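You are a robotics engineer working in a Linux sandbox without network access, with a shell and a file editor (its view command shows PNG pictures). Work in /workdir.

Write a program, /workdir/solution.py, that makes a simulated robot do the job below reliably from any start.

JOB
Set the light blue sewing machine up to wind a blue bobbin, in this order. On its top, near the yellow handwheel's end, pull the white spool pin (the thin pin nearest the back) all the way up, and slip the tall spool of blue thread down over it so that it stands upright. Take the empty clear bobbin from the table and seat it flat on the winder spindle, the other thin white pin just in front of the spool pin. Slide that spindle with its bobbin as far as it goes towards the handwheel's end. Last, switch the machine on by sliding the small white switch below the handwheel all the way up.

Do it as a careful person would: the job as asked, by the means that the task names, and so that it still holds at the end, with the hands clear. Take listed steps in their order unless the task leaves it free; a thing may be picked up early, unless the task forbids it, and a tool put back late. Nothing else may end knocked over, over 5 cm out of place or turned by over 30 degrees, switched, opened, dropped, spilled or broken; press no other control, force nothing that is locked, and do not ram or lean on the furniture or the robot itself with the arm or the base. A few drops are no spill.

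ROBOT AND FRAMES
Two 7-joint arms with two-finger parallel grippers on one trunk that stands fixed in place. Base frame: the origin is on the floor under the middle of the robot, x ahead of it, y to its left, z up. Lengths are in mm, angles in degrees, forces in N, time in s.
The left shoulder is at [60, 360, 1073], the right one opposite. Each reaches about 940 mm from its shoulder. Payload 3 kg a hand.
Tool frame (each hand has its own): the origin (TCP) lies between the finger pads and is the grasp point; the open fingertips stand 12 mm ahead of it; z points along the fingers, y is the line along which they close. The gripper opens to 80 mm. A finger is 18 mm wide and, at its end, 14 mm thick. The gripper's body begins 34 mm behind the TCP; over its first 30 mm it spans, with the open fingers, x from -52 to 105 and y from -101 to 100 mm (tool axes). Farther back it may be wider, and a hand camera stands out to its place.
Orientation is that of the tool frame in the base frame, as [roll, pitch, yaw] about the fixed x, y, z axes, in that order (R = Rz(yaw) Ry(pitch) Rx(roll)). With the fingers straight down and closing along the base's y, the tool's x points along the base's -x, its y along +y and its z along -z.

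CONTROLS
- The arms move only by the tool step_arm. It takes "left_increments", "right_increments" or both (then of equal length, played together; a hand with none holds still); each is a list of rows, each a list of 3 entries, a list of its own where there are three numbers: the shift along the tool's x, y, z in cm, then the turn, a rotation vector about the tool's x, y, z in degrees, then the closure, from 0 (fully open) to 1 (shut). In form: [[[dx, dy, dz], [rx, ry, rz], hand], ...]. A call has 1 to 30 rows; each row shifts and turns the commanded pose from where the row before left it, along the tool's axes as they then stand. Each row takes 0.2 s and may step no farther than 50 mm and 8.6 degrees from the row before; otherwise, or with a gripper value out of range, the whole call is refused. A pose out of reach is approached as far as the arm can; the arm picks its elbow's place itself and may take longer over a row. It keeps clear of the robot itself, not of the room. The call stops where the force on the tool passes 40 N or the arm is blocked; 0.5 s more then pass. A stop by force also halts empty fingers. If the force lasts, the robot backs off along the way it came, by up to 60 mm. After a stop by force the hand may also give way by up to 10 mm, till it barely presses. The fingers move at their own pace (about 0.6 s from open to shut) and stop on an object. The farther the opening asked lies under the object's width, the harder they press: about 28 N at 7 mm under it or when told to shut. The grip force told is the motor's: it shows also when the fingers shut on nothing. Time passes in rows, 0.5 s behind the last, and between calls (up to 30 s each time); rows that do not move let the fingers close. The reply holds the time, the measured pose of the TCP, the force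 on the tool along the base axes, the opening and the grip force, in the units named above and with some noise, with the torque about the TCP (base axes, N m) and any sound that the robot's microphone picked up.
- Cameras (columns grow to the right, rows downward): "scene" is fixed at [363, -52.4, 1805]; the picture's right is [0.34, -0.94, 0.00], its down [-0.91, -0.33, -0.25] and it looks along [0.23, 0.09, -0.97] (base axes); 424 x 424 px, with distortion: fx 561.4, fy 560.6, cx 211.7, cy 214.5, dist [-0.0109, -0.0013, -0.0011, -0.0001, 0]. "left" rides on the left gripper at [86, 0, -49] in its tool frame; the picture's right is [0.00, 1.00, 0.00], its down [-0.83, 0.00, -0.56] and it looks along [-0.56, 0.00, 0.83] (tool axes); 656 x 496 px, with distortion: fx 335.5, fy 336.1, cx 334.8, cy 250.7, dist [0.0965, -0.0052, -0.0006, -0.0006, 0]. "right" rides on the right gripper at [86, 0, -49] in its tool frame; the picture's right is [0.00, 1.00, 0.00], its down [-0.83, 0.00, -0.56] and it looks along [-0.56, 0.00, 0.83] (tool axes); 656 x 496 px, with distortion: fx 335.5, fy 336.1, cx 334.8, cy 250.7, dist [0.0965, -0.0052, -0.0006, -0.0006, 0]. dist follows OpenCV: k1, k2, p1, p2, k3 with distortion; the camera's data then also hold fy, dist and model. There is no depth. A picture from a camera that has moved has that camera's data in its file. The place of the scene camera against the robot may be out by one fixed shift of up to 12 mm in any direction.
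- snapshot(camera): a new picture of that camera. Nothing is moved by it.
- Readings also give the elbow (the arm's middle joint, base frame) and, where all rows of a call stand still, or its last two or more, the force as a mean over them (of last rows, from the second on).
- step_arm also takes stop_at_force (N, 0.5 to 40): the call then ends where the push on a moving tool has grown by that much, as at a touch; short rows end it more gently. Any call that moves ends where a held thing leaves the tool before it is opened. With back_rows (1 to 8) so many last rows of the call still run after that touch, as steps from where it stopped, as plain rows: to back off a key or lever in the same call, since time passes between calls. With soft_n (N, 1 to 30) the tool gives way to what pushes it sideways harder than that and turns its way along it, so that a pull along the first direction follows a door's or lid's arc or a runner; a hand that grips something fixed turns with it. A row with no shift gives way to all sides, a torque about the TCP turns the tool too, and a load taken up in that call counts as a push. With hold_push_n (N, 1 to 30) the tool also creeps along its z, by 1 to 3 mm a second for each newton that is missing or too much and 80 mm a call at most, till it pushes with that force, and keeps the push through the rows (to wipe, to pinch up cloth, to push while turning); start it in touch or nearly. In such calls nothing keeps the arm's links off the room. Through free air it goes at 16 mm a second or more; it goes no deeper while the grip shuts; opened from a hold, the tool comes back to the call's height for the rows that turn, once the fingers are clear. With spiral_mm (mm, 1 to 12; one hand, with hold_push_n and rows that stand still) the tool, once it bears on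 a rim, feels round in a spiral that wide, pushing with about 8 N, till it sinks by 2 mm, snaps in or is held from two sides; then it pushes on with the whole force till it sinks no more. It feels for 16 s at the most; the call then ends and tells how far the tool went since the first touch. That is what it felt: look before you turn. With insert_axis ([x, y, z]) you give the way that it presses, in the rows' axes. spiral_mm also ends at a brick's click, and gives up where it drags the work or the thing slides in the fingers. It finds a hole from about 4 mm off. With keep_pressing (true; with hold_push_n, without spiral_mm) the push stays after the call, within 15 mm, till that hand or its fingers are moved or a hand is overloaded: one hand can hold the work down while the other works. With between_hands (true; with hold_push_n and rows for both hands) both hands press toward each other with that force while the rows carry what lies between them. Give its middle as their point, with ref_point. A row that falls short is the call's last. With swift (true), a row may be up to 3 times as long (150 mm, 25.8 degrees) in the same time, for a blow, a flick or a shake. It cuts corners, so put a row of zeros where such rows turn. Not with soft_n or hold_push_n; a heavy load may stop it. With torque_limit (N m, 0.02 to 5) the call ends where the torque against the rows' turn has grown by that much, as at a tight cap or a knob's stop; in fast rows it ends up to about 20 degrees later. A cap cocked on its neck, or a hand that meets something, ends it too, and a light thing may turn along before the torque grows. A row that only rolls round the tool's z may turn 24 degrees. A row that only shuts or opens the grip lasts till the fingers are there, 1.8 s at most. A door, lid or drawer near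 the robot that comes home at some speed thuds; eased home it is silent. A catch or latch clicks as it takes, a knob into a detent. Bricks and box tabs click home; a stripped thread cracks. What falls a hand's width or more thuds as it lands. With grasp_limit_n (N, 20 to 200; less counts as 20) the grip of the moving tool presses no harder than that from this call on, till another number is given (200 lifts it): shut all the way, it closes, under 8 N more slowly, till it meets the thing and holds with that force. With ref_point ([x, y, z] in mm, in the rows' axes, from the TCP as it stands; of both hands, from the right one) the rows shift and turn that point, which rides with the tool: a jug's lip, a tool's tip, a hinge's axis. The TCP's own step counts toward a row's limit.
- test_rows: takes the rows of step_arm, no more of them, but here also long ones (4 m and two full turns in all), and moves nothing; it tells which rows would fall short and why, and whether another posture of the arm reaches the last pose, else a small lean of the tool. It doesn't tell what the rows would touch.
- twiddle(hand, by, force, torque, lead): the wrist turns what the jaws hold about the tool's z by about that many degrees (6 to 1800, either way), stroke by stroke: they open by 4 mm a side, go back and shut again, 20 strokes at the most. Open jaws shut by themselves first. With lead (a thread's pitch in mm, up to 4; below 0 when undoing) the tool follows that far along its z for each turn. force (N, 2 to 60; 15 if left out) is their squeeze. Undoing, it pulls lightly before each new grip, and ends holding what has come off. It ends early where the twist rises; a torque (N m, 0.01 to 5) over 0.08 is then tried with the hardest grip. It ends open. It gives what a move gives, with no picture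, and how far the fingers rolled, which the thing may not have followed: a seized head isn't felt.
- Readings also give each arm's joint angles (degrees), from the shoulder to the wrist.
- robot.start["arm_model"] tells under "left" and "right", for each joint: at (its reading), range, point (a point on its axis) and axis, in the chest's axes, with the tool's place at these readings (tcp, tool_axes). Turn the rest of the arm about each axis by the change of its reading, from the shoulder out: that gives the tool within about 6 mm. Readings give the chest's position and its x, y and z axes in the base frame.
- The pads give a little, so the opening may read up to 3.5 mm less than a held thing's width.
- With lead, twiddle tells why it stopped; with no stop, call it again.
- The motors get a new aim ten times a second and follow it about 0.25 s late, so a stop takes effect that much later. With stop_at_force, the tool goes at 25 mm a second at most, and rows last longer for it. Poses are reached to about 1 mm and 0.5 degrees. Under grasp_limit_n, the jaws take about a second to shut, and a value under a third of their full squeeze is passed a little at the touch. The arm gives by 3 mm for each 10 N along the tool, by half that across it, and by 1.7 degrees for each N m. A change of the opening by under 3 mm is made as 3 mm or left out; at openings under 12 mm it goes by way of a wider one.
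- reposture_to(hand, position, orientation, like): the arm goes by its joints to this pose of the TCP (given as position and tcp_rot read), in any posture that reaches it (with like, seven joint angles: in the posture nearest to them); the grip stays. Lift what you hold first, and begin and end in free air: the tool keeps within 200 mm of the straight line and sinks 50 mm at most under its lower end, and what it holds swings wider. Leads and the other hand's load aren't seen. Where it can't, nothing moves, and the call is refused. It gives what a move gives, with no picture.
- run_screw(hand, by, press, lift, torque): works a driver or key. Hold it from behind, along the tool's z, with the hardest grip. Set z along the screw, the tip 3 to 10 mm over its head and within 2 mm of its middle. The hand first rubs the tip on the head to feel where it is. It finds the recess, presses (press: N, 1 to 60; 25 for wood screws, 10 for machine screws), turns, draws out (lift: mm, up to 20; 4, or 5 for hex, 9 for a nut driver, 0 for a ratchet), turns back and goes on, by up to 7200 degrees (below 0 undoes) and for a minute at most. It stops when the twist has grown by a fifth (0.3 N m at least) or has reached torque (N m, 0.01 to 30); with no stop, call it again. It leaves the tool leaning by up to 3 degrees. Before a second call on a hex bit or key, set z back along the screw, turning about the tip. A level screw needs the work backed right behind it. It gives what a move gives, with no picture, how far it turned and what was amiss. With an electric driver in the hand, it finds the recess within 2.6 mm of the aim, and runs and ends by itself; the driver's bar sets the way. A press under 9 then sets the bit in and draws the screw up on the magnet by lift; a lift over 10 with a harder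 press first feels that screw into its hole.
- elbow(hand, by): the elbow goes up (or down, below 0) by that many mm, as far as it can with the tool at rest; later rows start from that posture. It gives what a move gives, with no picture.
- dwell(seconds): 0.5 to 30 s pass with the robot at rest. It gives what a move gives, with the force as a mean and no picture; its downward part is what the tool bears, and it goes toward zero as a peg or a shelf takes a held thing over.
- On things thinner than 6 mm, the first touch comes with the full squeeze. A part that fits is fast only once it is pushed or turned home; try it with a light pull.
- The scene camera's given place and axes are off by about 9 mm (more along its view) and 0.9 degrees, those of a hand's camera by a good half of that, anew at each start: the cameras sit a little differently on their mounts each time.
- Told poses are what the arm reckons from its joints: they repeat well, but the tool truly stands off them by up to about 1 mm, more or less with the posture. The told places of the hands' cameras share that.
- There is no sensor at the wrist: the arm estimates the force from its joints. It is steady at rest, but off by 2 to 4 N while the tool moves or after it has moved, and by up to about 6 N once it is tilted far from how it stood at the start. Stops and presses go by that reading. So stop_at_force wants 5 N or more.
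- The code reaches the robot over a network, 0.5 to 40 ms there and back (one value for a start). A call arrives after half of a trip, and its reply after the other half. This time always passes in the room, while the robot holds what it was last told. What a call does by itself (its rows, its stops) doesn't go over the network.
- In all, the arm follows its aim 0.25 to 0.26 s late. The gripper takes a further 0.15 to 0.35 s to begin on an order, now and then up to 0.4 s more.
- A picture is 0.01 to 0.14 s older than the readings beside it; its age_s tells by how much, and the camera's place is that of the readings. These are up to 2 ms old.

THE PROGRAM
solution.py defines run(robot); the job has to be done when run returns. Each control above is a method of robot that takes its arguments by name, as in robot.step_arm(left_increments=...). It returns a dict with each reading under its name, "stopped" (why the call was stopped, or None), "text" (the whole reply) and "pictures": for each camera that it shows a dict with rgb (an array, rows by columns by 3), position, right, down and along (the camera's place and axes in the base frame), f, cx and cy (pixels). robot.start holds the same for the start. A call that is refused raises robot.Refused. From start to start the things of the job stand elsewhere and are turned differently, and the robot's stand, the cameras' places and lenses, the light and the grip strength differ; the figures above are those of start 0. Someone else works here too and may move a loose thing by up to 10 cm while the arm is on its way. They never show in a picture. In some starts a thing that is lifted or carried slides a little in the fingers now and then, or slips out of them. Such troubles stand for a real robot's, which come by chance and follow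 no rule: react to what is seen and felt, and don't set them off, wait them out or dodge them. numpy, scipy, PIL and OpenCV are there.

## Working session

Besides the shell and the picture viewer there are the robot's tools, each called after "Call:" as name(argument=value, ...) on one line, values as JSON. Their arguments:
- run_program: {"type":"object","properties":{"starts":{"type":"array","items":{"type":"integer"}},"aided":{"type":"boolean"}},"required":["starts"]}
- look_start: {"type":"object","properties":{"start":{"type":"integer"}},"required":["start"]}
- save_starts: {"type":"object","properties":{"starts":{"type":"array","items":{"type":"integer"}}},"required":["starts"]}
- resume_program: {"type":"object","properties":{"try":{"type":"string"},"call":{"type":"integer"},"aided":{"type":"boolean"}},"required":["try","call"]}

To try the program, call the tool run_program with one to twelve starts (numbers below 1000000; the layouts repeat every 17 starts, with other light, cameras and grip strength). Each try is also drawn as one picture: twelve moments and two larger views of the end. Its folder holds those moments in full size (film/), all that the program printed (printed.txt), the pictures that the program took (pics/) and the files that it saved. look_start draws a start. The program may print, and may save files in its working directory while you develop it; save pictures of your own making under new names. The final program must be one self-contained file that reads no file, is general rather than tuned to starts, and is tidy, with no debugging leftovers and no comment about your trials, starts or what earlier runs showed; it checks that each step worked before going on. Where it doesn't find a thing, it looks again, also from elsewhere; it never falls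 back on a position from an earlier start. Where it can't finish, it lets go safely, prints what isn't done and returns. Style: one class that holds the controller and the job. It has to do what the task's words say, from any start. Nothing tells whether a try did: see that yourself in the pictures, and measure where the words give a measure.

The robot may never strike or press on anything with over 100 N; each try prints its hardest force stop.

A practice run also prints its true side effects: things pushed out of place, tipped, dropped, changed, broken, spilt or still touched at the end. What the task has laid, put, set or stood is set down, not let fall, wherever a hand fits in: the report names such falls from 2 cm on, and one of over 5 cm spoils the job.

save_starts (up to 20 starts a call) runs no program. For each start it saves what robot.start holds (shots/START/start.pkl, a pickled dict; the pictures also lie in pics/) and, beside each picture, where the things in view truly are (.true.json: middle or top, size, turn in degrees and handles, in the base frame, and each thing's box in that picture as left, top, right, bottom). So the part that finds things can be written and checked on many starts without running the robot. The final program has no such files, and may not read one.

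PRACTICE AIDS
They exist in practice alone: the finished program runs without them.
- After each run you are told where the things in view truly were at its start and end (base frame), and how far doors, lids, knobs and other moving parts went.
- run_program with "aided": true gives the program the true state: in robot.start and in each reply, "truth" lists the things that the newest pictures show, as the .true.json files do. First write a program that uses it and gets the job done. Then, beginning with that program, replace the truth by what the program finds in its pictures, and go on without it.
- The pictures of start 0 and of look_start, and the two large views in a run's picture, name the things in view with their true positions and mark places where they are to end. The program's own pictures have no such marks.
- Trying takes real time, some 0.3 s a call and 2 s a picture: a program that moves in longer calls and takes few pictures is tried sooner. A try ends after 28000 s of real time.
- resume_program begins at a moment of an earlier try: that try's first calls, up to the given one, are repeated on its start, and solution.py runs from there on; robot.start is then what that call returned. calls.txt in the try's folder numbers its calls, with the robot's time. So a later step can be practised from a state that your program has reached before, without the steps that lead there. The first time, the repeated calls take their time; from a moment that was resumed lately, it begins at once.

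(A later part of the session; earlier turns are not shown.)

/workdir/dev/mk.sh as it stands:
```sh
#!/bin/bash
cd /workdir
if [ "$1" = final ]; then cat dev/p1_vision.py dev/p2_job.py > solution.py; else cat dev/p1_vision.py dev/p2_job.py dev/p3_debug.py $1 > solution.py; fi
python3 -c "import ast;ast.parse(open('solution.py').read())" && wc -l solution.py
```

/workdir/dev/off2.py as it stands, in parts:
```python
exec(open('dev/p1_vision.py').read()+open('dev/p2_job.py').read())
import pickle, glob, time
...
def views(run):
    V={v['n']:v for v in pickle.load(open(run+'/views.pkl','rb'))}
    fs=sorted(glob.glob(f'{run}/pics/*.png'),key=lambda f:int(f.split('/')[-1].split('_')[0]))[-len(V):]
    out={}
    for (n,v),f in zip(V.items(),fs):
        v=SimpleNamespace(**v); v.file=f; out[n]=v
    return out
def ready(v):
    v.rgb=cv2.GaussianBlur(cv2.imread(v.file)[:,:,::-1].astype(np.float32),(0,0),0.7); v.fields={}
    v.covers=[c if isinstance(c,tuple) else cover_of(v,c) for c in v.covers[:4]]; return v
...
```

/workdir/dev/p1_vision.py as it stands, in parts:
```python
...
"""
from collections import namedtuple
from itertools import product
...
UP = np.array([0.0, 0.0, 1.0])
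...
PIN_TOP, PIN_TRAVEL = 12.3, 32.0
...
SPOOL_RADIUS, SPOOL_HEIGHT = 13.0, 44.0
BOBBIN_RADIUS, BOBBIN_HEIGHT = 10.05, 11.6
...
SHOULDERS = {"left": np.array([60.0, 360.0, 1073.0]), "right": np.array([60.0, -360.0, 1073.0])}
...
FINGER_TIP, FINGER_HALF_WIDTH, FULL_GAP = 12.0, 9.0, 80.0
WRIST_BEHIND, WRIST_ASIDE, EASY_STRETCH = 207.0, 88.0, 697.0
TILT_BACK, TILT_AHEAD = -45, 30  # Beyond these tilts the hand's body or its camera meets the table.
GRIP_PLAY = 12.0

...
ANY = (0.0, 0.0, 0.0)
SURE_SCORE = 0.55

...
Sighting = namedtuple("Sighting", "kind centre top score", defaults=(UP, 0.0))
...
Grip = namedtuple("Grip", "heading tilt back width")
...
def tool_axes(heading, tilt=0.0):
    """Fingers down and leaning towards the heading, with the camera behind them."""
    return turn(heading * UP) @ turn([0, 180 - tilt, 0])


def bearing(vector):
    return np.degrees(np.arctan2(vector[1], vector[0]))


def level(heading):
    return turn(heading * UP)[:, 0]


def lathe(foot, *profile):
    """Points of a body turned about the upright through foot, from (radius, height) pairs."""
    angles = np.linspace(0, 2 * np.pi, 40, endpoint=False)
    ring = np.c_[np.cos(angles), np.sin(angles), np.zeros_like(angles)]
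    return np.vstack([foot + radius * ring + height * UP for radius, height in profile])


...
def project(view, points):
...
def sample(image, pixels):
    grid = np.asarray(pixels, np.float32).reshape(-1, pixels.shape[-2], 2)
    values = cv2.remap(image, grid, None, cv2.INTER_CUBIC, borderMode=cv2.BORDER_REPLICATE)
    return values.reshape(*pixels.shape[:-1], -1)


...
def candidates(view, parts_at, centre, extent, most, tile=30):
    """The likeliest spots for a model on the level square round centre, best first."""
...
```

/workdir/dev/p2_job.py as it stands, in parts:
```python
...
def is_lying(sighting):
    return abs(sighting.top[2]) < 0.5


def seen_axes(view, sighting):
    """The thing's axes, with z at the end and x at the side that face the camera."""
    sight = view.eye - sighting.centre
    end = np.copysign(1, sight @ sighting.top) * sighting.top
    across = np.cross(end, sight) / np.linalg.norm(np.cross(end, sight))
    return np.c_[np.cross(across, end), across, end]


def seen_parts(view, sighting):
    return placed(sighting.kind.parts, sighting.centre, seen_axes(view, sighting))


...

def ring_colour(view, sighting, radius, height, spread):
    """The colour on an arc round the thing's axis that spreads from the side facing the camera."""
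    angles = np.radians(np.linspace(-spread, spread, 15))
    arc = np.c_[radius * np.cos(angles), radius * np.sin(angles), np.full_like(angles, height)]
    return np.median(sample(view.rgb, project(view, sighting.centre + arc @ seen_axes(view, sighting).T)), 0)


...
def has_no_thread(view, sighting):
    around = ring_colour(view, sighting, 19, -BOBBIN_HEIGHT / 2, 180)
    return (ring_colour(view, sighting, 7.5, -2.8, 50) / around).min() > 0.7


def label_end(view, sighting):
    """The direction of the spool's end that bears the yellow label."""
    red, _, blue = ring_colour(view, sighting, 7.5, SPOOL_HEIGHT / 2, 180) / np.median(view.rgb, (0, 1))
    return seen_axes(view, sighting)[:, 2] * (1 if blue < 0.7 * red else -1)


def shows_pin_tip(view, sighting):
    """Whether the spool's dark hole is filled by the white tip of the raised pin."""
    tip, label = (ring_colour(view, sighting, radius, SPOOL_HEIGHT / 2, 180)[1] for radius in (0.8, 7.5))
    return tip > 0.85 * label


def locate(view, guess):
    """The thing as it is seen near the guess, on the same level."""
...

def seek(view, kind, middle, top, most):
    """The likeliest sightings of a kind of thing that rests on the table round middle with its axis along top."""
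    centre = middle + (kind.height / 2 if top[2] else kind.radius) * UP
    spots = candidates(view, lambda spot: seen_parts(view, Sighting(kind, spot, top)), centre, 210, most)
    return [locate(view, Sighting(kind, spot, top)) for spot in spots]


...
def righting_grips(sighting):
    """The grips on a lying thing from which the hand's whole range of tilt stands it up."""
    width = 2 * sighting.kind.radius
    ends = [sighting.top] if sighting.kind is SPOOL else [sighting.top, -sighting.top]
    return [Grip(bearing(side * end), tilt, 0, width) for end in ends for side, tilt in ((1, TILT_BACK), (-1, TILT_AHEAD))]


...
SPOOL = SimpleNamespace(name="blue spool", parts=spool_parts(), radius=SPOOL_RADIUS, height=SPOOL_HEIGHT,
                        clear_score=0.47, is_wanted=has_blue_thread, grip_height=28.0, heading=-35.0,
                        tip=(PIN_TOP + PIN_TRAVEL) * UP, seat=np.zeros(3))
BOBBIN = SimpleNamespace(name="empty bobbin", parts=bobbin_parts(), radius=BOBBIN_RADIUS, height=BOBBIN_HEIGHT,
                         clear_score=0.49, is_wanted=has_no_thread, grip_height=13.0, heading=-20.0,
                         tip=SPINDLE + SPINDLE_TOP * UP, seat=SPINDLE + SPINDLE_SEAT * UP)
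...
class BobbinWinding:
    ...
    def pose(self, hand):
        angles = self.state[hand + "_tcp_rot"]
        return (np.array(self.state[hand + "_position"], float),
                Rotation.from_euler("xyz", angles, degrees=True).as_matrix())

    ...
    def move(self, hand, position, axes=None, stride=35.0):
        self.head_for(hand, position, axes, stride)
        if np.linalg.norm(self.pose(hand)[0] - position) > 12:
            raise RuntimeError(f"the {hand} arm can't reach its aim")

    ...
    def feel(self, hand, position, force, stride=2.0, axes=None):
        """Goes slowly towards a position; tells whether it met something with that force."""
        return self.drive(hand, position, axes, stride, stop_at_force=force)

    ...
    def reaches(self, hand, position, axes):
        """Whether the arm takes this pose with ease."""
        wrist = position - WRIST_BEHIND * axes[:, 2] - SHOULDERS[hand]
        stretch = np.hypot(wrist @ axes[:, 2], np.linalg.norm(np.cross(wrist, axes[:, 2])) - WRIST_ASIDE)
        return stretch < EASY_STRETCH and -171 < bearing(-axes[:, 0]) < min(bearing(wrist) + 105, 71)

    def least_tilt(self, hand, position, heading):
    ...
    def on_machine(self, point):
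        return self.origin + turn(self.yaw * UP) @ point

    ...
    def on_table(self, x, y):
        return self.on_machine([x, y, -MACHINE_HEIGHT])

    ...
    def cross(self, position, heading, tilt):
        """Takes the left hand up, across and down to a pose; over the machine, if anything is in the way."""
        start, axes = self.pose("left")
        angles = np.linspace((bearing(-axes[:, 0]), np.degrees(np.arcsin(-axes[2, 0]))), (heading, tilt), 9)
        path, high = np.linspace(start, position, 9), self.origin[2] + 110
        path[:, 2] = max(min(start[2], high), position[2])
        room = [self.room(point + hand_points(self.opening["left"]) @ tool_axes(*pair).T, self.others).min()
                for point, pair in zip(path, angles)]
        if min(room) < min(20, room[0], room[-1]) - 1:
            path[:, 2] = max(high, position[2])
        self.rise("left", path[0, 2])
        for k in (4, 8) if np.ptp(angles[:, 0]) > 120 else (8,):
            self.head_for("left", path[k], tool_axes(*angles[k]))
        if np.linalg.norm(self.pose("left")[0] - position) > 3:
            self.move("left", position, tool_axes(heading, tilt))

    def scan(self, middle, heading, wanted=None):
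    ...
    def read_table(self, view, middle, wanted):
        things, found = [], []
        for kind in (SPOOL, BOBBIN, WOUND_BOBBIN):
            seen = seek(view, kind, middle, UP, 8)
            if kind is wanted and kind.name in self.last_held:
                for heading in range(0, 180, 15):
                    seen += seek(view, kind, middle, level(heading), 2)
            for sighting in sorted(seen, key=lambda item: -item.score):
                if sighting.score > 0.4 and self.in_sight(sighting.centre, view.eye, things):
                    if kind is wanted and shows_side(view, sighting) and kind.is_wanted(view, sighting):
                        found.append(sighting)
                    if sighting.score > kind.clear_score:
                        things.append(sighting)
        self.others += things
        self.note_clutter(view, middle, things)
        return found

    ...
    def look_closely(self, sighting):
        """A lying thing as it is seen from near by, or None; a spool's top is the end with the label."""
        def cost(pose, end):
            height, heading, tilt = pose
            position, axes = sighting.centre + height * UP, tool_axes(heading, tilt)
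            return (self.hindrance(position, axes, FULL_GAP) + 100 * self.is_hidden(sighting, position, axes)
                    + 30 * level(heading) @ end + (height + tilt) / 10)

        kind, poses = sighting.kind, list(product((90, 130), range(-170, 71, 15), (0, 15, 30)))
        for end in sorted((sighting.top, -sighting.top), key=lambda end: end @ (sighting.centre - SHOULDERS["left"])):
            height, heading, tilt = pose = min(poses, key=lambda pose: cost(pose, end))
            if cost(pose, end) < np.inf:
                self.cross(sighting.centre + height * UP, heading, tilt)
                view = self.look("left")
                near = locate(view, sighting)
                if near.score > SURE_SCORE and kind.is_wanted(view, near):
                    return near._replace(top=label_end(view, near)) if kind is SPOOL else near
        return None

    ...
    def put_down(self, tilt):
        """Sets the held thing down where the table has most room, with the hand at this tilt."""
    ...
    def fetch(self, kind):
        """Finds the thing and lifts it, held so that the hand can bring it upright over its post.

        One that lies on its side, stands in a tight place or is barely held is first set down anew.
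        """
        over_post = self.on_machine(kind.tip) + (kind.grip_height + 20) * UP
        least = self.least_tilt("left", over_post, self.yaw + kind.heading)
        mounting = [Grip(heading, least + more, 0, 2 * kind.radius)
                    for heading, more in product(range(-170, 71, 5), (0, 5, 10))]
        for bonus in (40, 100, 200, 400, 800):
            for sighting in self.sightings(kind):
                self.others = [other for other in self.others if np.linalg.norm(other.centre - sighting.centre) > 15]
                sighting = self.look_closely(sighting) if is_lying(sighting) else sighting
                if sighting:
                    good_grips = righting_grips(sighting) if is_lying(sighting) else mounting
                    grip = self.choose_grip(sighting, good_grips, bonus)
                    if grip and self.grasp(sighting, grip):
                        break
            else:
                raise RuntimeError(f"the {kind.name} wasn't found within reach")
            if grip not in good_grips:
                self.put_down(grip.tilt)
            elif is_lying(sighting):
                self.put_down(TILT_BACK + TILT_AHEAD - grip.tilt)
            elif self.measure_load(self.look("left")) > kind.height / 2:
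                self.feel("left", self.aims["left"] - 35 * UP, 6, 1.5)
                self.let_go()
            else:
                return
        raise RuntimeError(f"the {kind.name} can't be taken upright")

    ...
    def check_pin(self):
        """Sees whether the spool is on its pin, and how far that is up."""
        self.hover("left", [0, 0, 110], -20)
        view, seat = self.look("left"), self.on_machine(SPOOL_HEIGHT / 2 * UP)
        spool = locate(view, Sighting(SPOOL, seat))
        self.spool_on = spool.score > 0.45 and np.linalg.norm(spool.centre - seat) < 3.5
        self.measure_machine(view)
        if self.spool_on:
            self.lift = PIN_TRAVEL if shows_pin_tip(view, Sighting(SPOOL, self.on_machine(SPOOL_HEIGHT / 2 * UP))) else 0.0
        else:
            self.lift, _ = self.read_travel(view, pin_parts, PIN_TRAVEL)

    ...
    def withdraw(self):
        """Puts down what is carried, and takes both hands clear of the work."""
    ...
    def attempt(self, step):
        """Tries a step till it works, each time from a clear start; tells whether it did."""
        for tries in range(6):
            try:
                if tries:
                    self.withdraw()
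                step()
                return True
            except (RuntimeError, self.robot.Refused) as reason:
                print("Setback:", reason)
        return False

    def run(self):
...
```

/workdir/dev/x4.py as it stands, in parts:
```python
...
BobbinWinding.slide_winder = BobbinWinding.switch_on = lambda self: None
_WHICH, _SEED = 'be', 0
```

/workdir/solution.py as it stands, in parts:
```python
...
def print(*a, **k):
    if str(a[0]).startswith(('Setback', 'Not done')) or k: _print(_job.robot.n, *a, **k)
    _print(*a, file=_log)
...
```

View /workdir/dev/a.png

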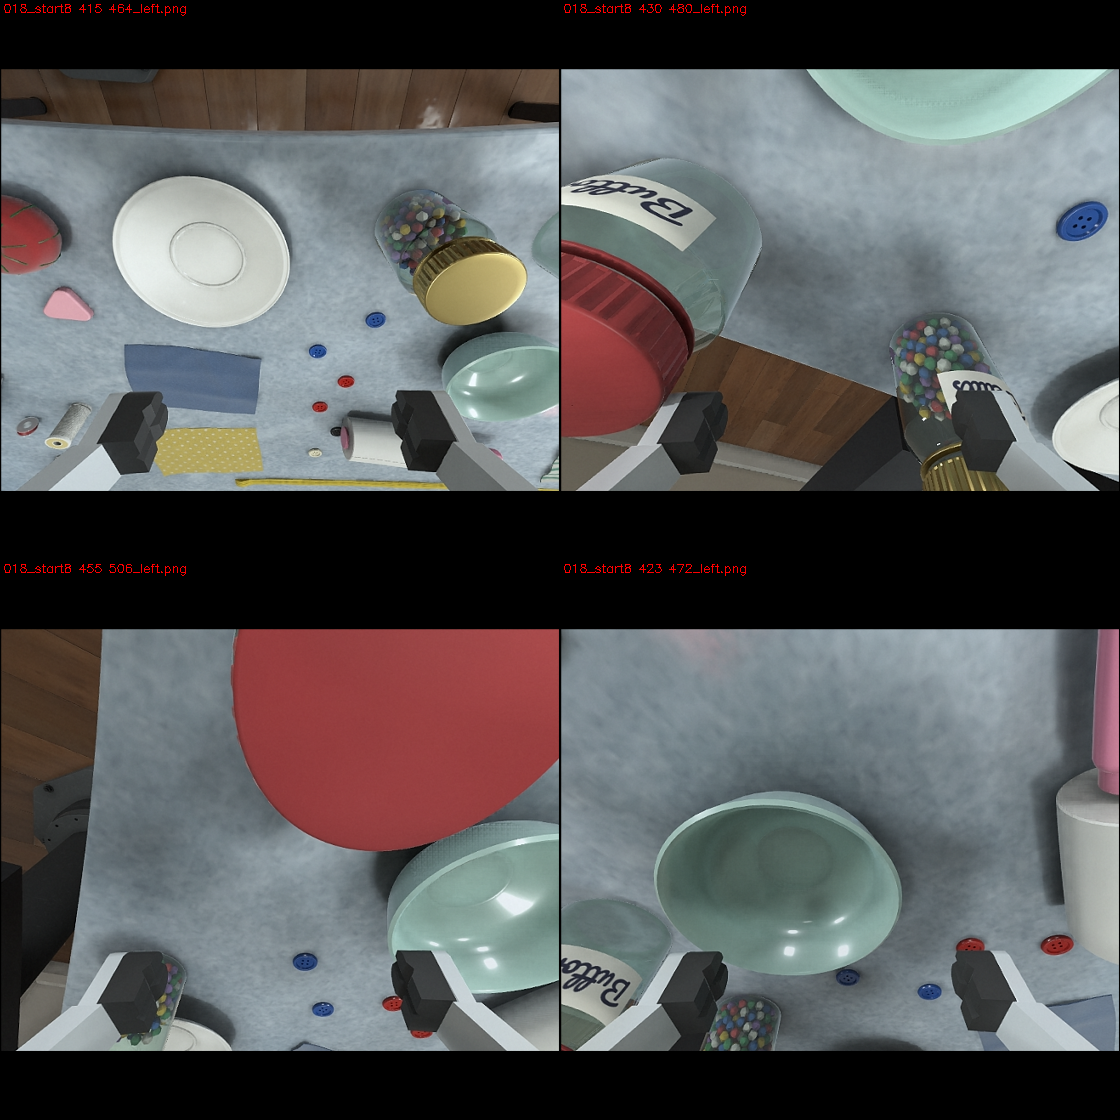

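```bash
cd /workdir; cp dev/p2_job.py dev/p2_018.py; cp dev/p1_vision.py dev/p1_018.py; python3 - <<'E'
p='dev/p2_job.py'; s=open(p).read()
def rep(a,b):
    global s
    assert s.count(a)==1,(s.count(a),a); s=s.replace(a,b)
rep('''def ring_colour(view, sighting, radius, height, spread):
    """The colour on an arc round the thing's axis that spreads from the side facing the camera."""
    angles = np.radians(np.linspace(-spread, spread, 15))
    arc = np.c_[radius * np.cos(angles), radius * np.sin(angles), np.full_like(angles, height)]
    return np.median(sample(view.rgb, project(view, sighting.centre + arc @ seen_axes(view, sighting).T)), 0)
''','''def colours(view, sighting, points):
    """The picture's colours at points given in the thing's axes."""
    return sample(view.rgb, project(view, sighting.centre + points @ seen_axes(view, sighting).T)) + 1


def ring_colour(view, sighting, radius, height, spread):
    """The colour on an arc round the thing's axis that spreads from the side facing the camera."""
    angles = np.radians(np.linspace(-spread, spread, 15))
    arc = np.c_[radius * np.cos(angles), radius * np.sin(angles), np.full_like(angles, height)]
    return np.median(colours(view, sighting, arc), 0)
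''')
rep('''    around = ring_colour(view, sighting, 19, -BOBBIN_HEIGHT / 2, 180)
    return (ring_colour(view, sighting, 7.5, -2.8, 50) / around).min() > 0.7
''','''    """Whether no part of the bobbin is much darker, in any colour, than the table round it."""
    inside = colours(view, sighting, lathe(0, *product((1, 3, 5, 7, 9), (-4.5, 0, 4.5))))
    around = ring_colour(view, sighting, 19, -BOBBIN_HEIGHT / 2, 180)
    return np.percentile((inside / around).min(1), 3) > 0.67
''')
rep('''    red, _, blue = ring_colour(view, sighting, 7.5, SPOOL_HEIGHT / 2, 180) / np.median(view.rgb, (0, 1))
    return seen_axes(view, sighting)[:, 2] * (1 if blue < 0.7 * red else -1)
''','''    face = colours(view, sighting, lathe(0, *product((6, 7.5, 9), [SPOOL_HEIGHT / 2])))
    red, _, blue = (face / ring_colour(view, sighting, SPOOL_RADIUS, SPOOL_HEIGHT / 2 - 1.3, 50)).T
    return seen_axes(view, sighting)[:, 2] * (1 if np.percentile(blue / red, 25) < 0.83 else -1)
''')
rep('''def seek(view, kind, middle, top, most):
    """The likeliest sightings of a kind of thing that rests on the table round middle with its axis along top."""
    centre = middle + (kind.height / 2 if top[2] else kind.radius) * UP
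    spots = candidates(view, lambda spot: seen_parts(view, Sighting(kind, spot, top)), centre, 210, most)
    return [locate(view, Sighting(kind, spot, top)) for spot in spots]
''','''def postures(kind, spot):
    """The ways in which a thing can rest on a spot of the table: standing first, then lying."""
    return ([Sighting(kind, spot + kind.height / 2 * UP)]
            + [Sighting(kind, spot + kind.radius * UP, level(heading)) for heading in range(0, 180, 15)])


def seek(view, guess):
    """The likeliest sightings of a thing in the posture of the guess, far round it."""
    spots = candidates(view, lambda spot: seen_parts(view, guess._replace(centre=spot)), guess.centre, 210,
                       2 if is_lying(guess) else 8)
    return [locate(view, guess._replace(centre=spot)) for spot in spots]
''')
rep('''    """The grips on a lying thing from which the hand's whole range of tilt stands it up."""
    width = 2 * sighting.kind.radius
    ends = [sighting.top] if sighting.kind is SPOOL else [sighting.top, -sighting.top]
    return [Grip(bearing(side * end), tilt, 0, width) for end in ends for side, tilt in ((1, TILT_BACK), (-1, TILT_AHEAD))]
''','''    """The grips from which the hand's whole range of tilt stands a lying thing up, or lays an upturned one down."""
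    if not is_lying(sighting):
        ends = [level(heading) for heading in range(0, 360, 10)]
    else:
        ends = [sighting.top] if sighting.kind is SPOOL else [sighting.top, -sighting.top]
    return [Grip(bearing(side * end), tilt, 0, 2 * sighting.kind.radius)
            for end in ends for side, tilt in ((1, TILT_BACK), (-1, TILT_AHEAD))]
''')
rep('''        return stretch < EASY_STRETCH and -171 < bearing(-axes[:, 0]) < min(bearing(wrist) + 105, 71)
''','''        return (LEAST_STRETCH < np.linalg.norm(wrist[:2]) and stretch < EASY_STRETCH
                and -171 < bearing(-axes[:, 0]) < min(bearing(wrist) + 105, 71))
''')
rep('''        path, high = np.linspace(start, position, 9), self.origin[2] + 110
        path[:, 2] = max(min(start[2], high), position[2])
''','''        path, high = np.linspace(start, position, 9), self.origin[2] + 110
        above = np.append(position[:2], max(position[2], self.on_table(0, 0)[2] + CROSSING_HEIGHT))
        path[:, 2] = max(min(start[2], high), above[2])
''')
rep('''        if np.linalg.norm(self.pose("left")[0] - position) > 3:
            self.move("left", position, tool_axes(heading, tilt))
''','''        if np.linalg.norm(self.pose("left")[0] - above) > 3:
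            self.move("left", above, tool_axes(heading, tilt))
        if above[2] > position[2] and self.feel("left", position, 10, 5, tool_axes(heading, tilt)):
            raise RuntimeError("the left hand met something on its way down")
''')
rep('''            seen = seek(view, kind, middle, UP, 8)
            if kind is wanted and kind.name in self.last_held:
                for heading in range(0, 180, 15):
                    seen += seek(view, kind, middle, level(heading), 2)
''','''            may_lie = kind is wanted and kind.name in self.last_held
            seen = [sighting for guess in postures(kind, middle)[:None if may_lie else 1]
                    for sighting in seek(view, guess)]
''')
rep('''        """A lying thing as it is seen from near by, or None; a spool's top is the end with the label."""''',
'''        """A thing that may have tumbled as it is seen from near by, or None; a spool's top is its label."""''')
rep('''        for end in sorted((sighting.top, -sighting.top), key=lambda end: end @ (sighting.centre - SHOULDERS["left"])):
''','''        spot = np.append(sighting.centre[:2], self.on_table(0, 0)[2])
        axis = sighting.top if is_lying(sighting) else level(0)
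        for end in sorted((axis, -axis), key=lambda end: end @ (spot - SHOULDERS["left"])):
''')
rep('''                near = locate(view, sighting)
                if near.score''','''                near = max((locate(view, guess) for guess in postures(kind, spot)), key=lambda item: item.score)
                if near.score''')
rep('''                sighting = self.look_closely(sighting) if is_lying(sighting) else sighting
                if sighting:
                    good_grips = righting_grips(sighting) if is_lying(sighting) else mounting
''','''                sighting = self.look_closely(sighting) if kind.name in self.last_held else sighting
                if sighting:
                    good_grips = mounting if sighting.top[2] > 0.5 else righting_grips(sighting)
''')
rep('''            elif is_lying(sighting):
                self.put_down(TILT_BACK''','''            elif good_grips is not mounting:
                self.put_down(TILT_BACK''')
rep("One that lies on its side, stands in","One that has tumbled, stands in")
rep("for bonus in (40, 100, 200, 400, 800):","for bonus in (40, 100, 200, 400, 800, 800, 800):")
rep('''        for tries in range(6):
            try:
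                if tries:
                    self.withdraw()
                step()
                return True
            except (RuntimeError, self.robot.Refused) as reason:
                print("Setback:", reason)
        return False
''','''        setbacks = Counter()
        while sum(setbacks.values()) < 8 and max(setbacks.values(), default=0) < 3:
            try:
                if setbacks:
                    self.withdraw()
                step()
                return True
            except (RuntimeError, ValueError, cv2.error, self.robot.Refused) as reason:
                print("Setback:", reason)
                setbacks[str(reason)] += 1
        return False
''')
rep('''        if self.spool_on:
            self.lift = PIN_TRAVEL if shows_pin_tip(view, Sighting(SPOOL, self.on_machine(SPOOL_HEIGHT / 2 * UP))) else 0.0
''','''        if self.spool_on:
            seated = Sighting(SPOOL, self.on_machine(SPOOL_HEIGHT / 2 * UP))
            self.lift = PIN_TRAVEL if shows_pin_tip(view, seated) else 0.0
''')
open(p,'w').write(s)
p='dev/p1_vision.py'; s=open(p).read()
rep("from collections import namedtuple","from collections import Counter, namedtuple")
rep("WRIST_BEHIND, WRIST_ASIDE, EASY_STRETCH = 207.0, 88.0, 697.0","WRIST_BEHIND, WRIST_ASIDE, LEAST_STRETCH, EASY_STRETCH = 207.0, 88.0, 300.0, 697.0")
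rep("GRIP_PLAY = 12.0","GRIP_PLAY, CROSSING_HEIGHT = 12.0, 150.0")
rep("SURE_SCORE = 0.55","SURE_SCORE = 0.6")
open(p,'w').write(s)
E
sed -i "s/_WHICH, _SEED = 'be', 0/_WHICH, _SEED = 'be', 10/" dev/x4.py; dev/mk.sh dev/x4.py; python3 -m pyflakes solution.py 2>&1 | head
cat > dev/t16.py <<'E'
exec(open('dev/off2.py').read())
import re
def nums(s): return np.array(re.findall(r'-?\d+\.?\d*',s),float)
# identity test on every true first sighting of the bobbin; posture choice on close views
n=0
for run in sorted(glob.glob('runs/01[5-8]_*')):
    V=views(run); txt=open(run+'/debug.txt').read()
    m=re.search(r'read_table view(\d+) \S+.*? empty bobbin -> \[e\((.*?) ',txt)
    if m:
        v=ready(V[int(m[1])]); s=locate(v,Sighting(BOBBIN,nums(m[2])))
        inside = colours(v, s, lathe(0, *product((1, 3, 5, 7, 9), (-4.5, 0, 4.5))))
        print('%.2f/%.2f'%(s.score,np.percentile((inside/ring_colour(v, s, 19, -BOBBIN_HEIGHT / 2, 180)).min(1),3)),end=' ')
E
python3 dev/t16.py
```

```text
1381 solution.py
python3.13: No module named pyflakes
0.62/0.81 0.57/0.80 0.55/0.79 0.67/0.79 0.59/0.80 0.58/0.82 0.61/0.84 0.56/0.82 0.55/0.74 0.61/0.79 0.58/0.73 0.59/0.79 0.63/0.78 0.65/0.78 0.60/0.79 0.56/0.83 0.60/0.80 0.58/0.81 0.63/0.80 0.54/0.78 0.64/0.74 0.62/0.80 0.58/0.79 0.56/0.82 0.62/0.82 0.62/0.80 0.54/0.78 0.63/0.73 0.58/0.78 
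```

```bash
cd /workdir; sed -i 's/min(1), 3) > 0.67/min(1), 3) > 0.65/' dev/p2_job.py; dev/mk.sh dev/x4.py
```

```text
1381 solution.py
```

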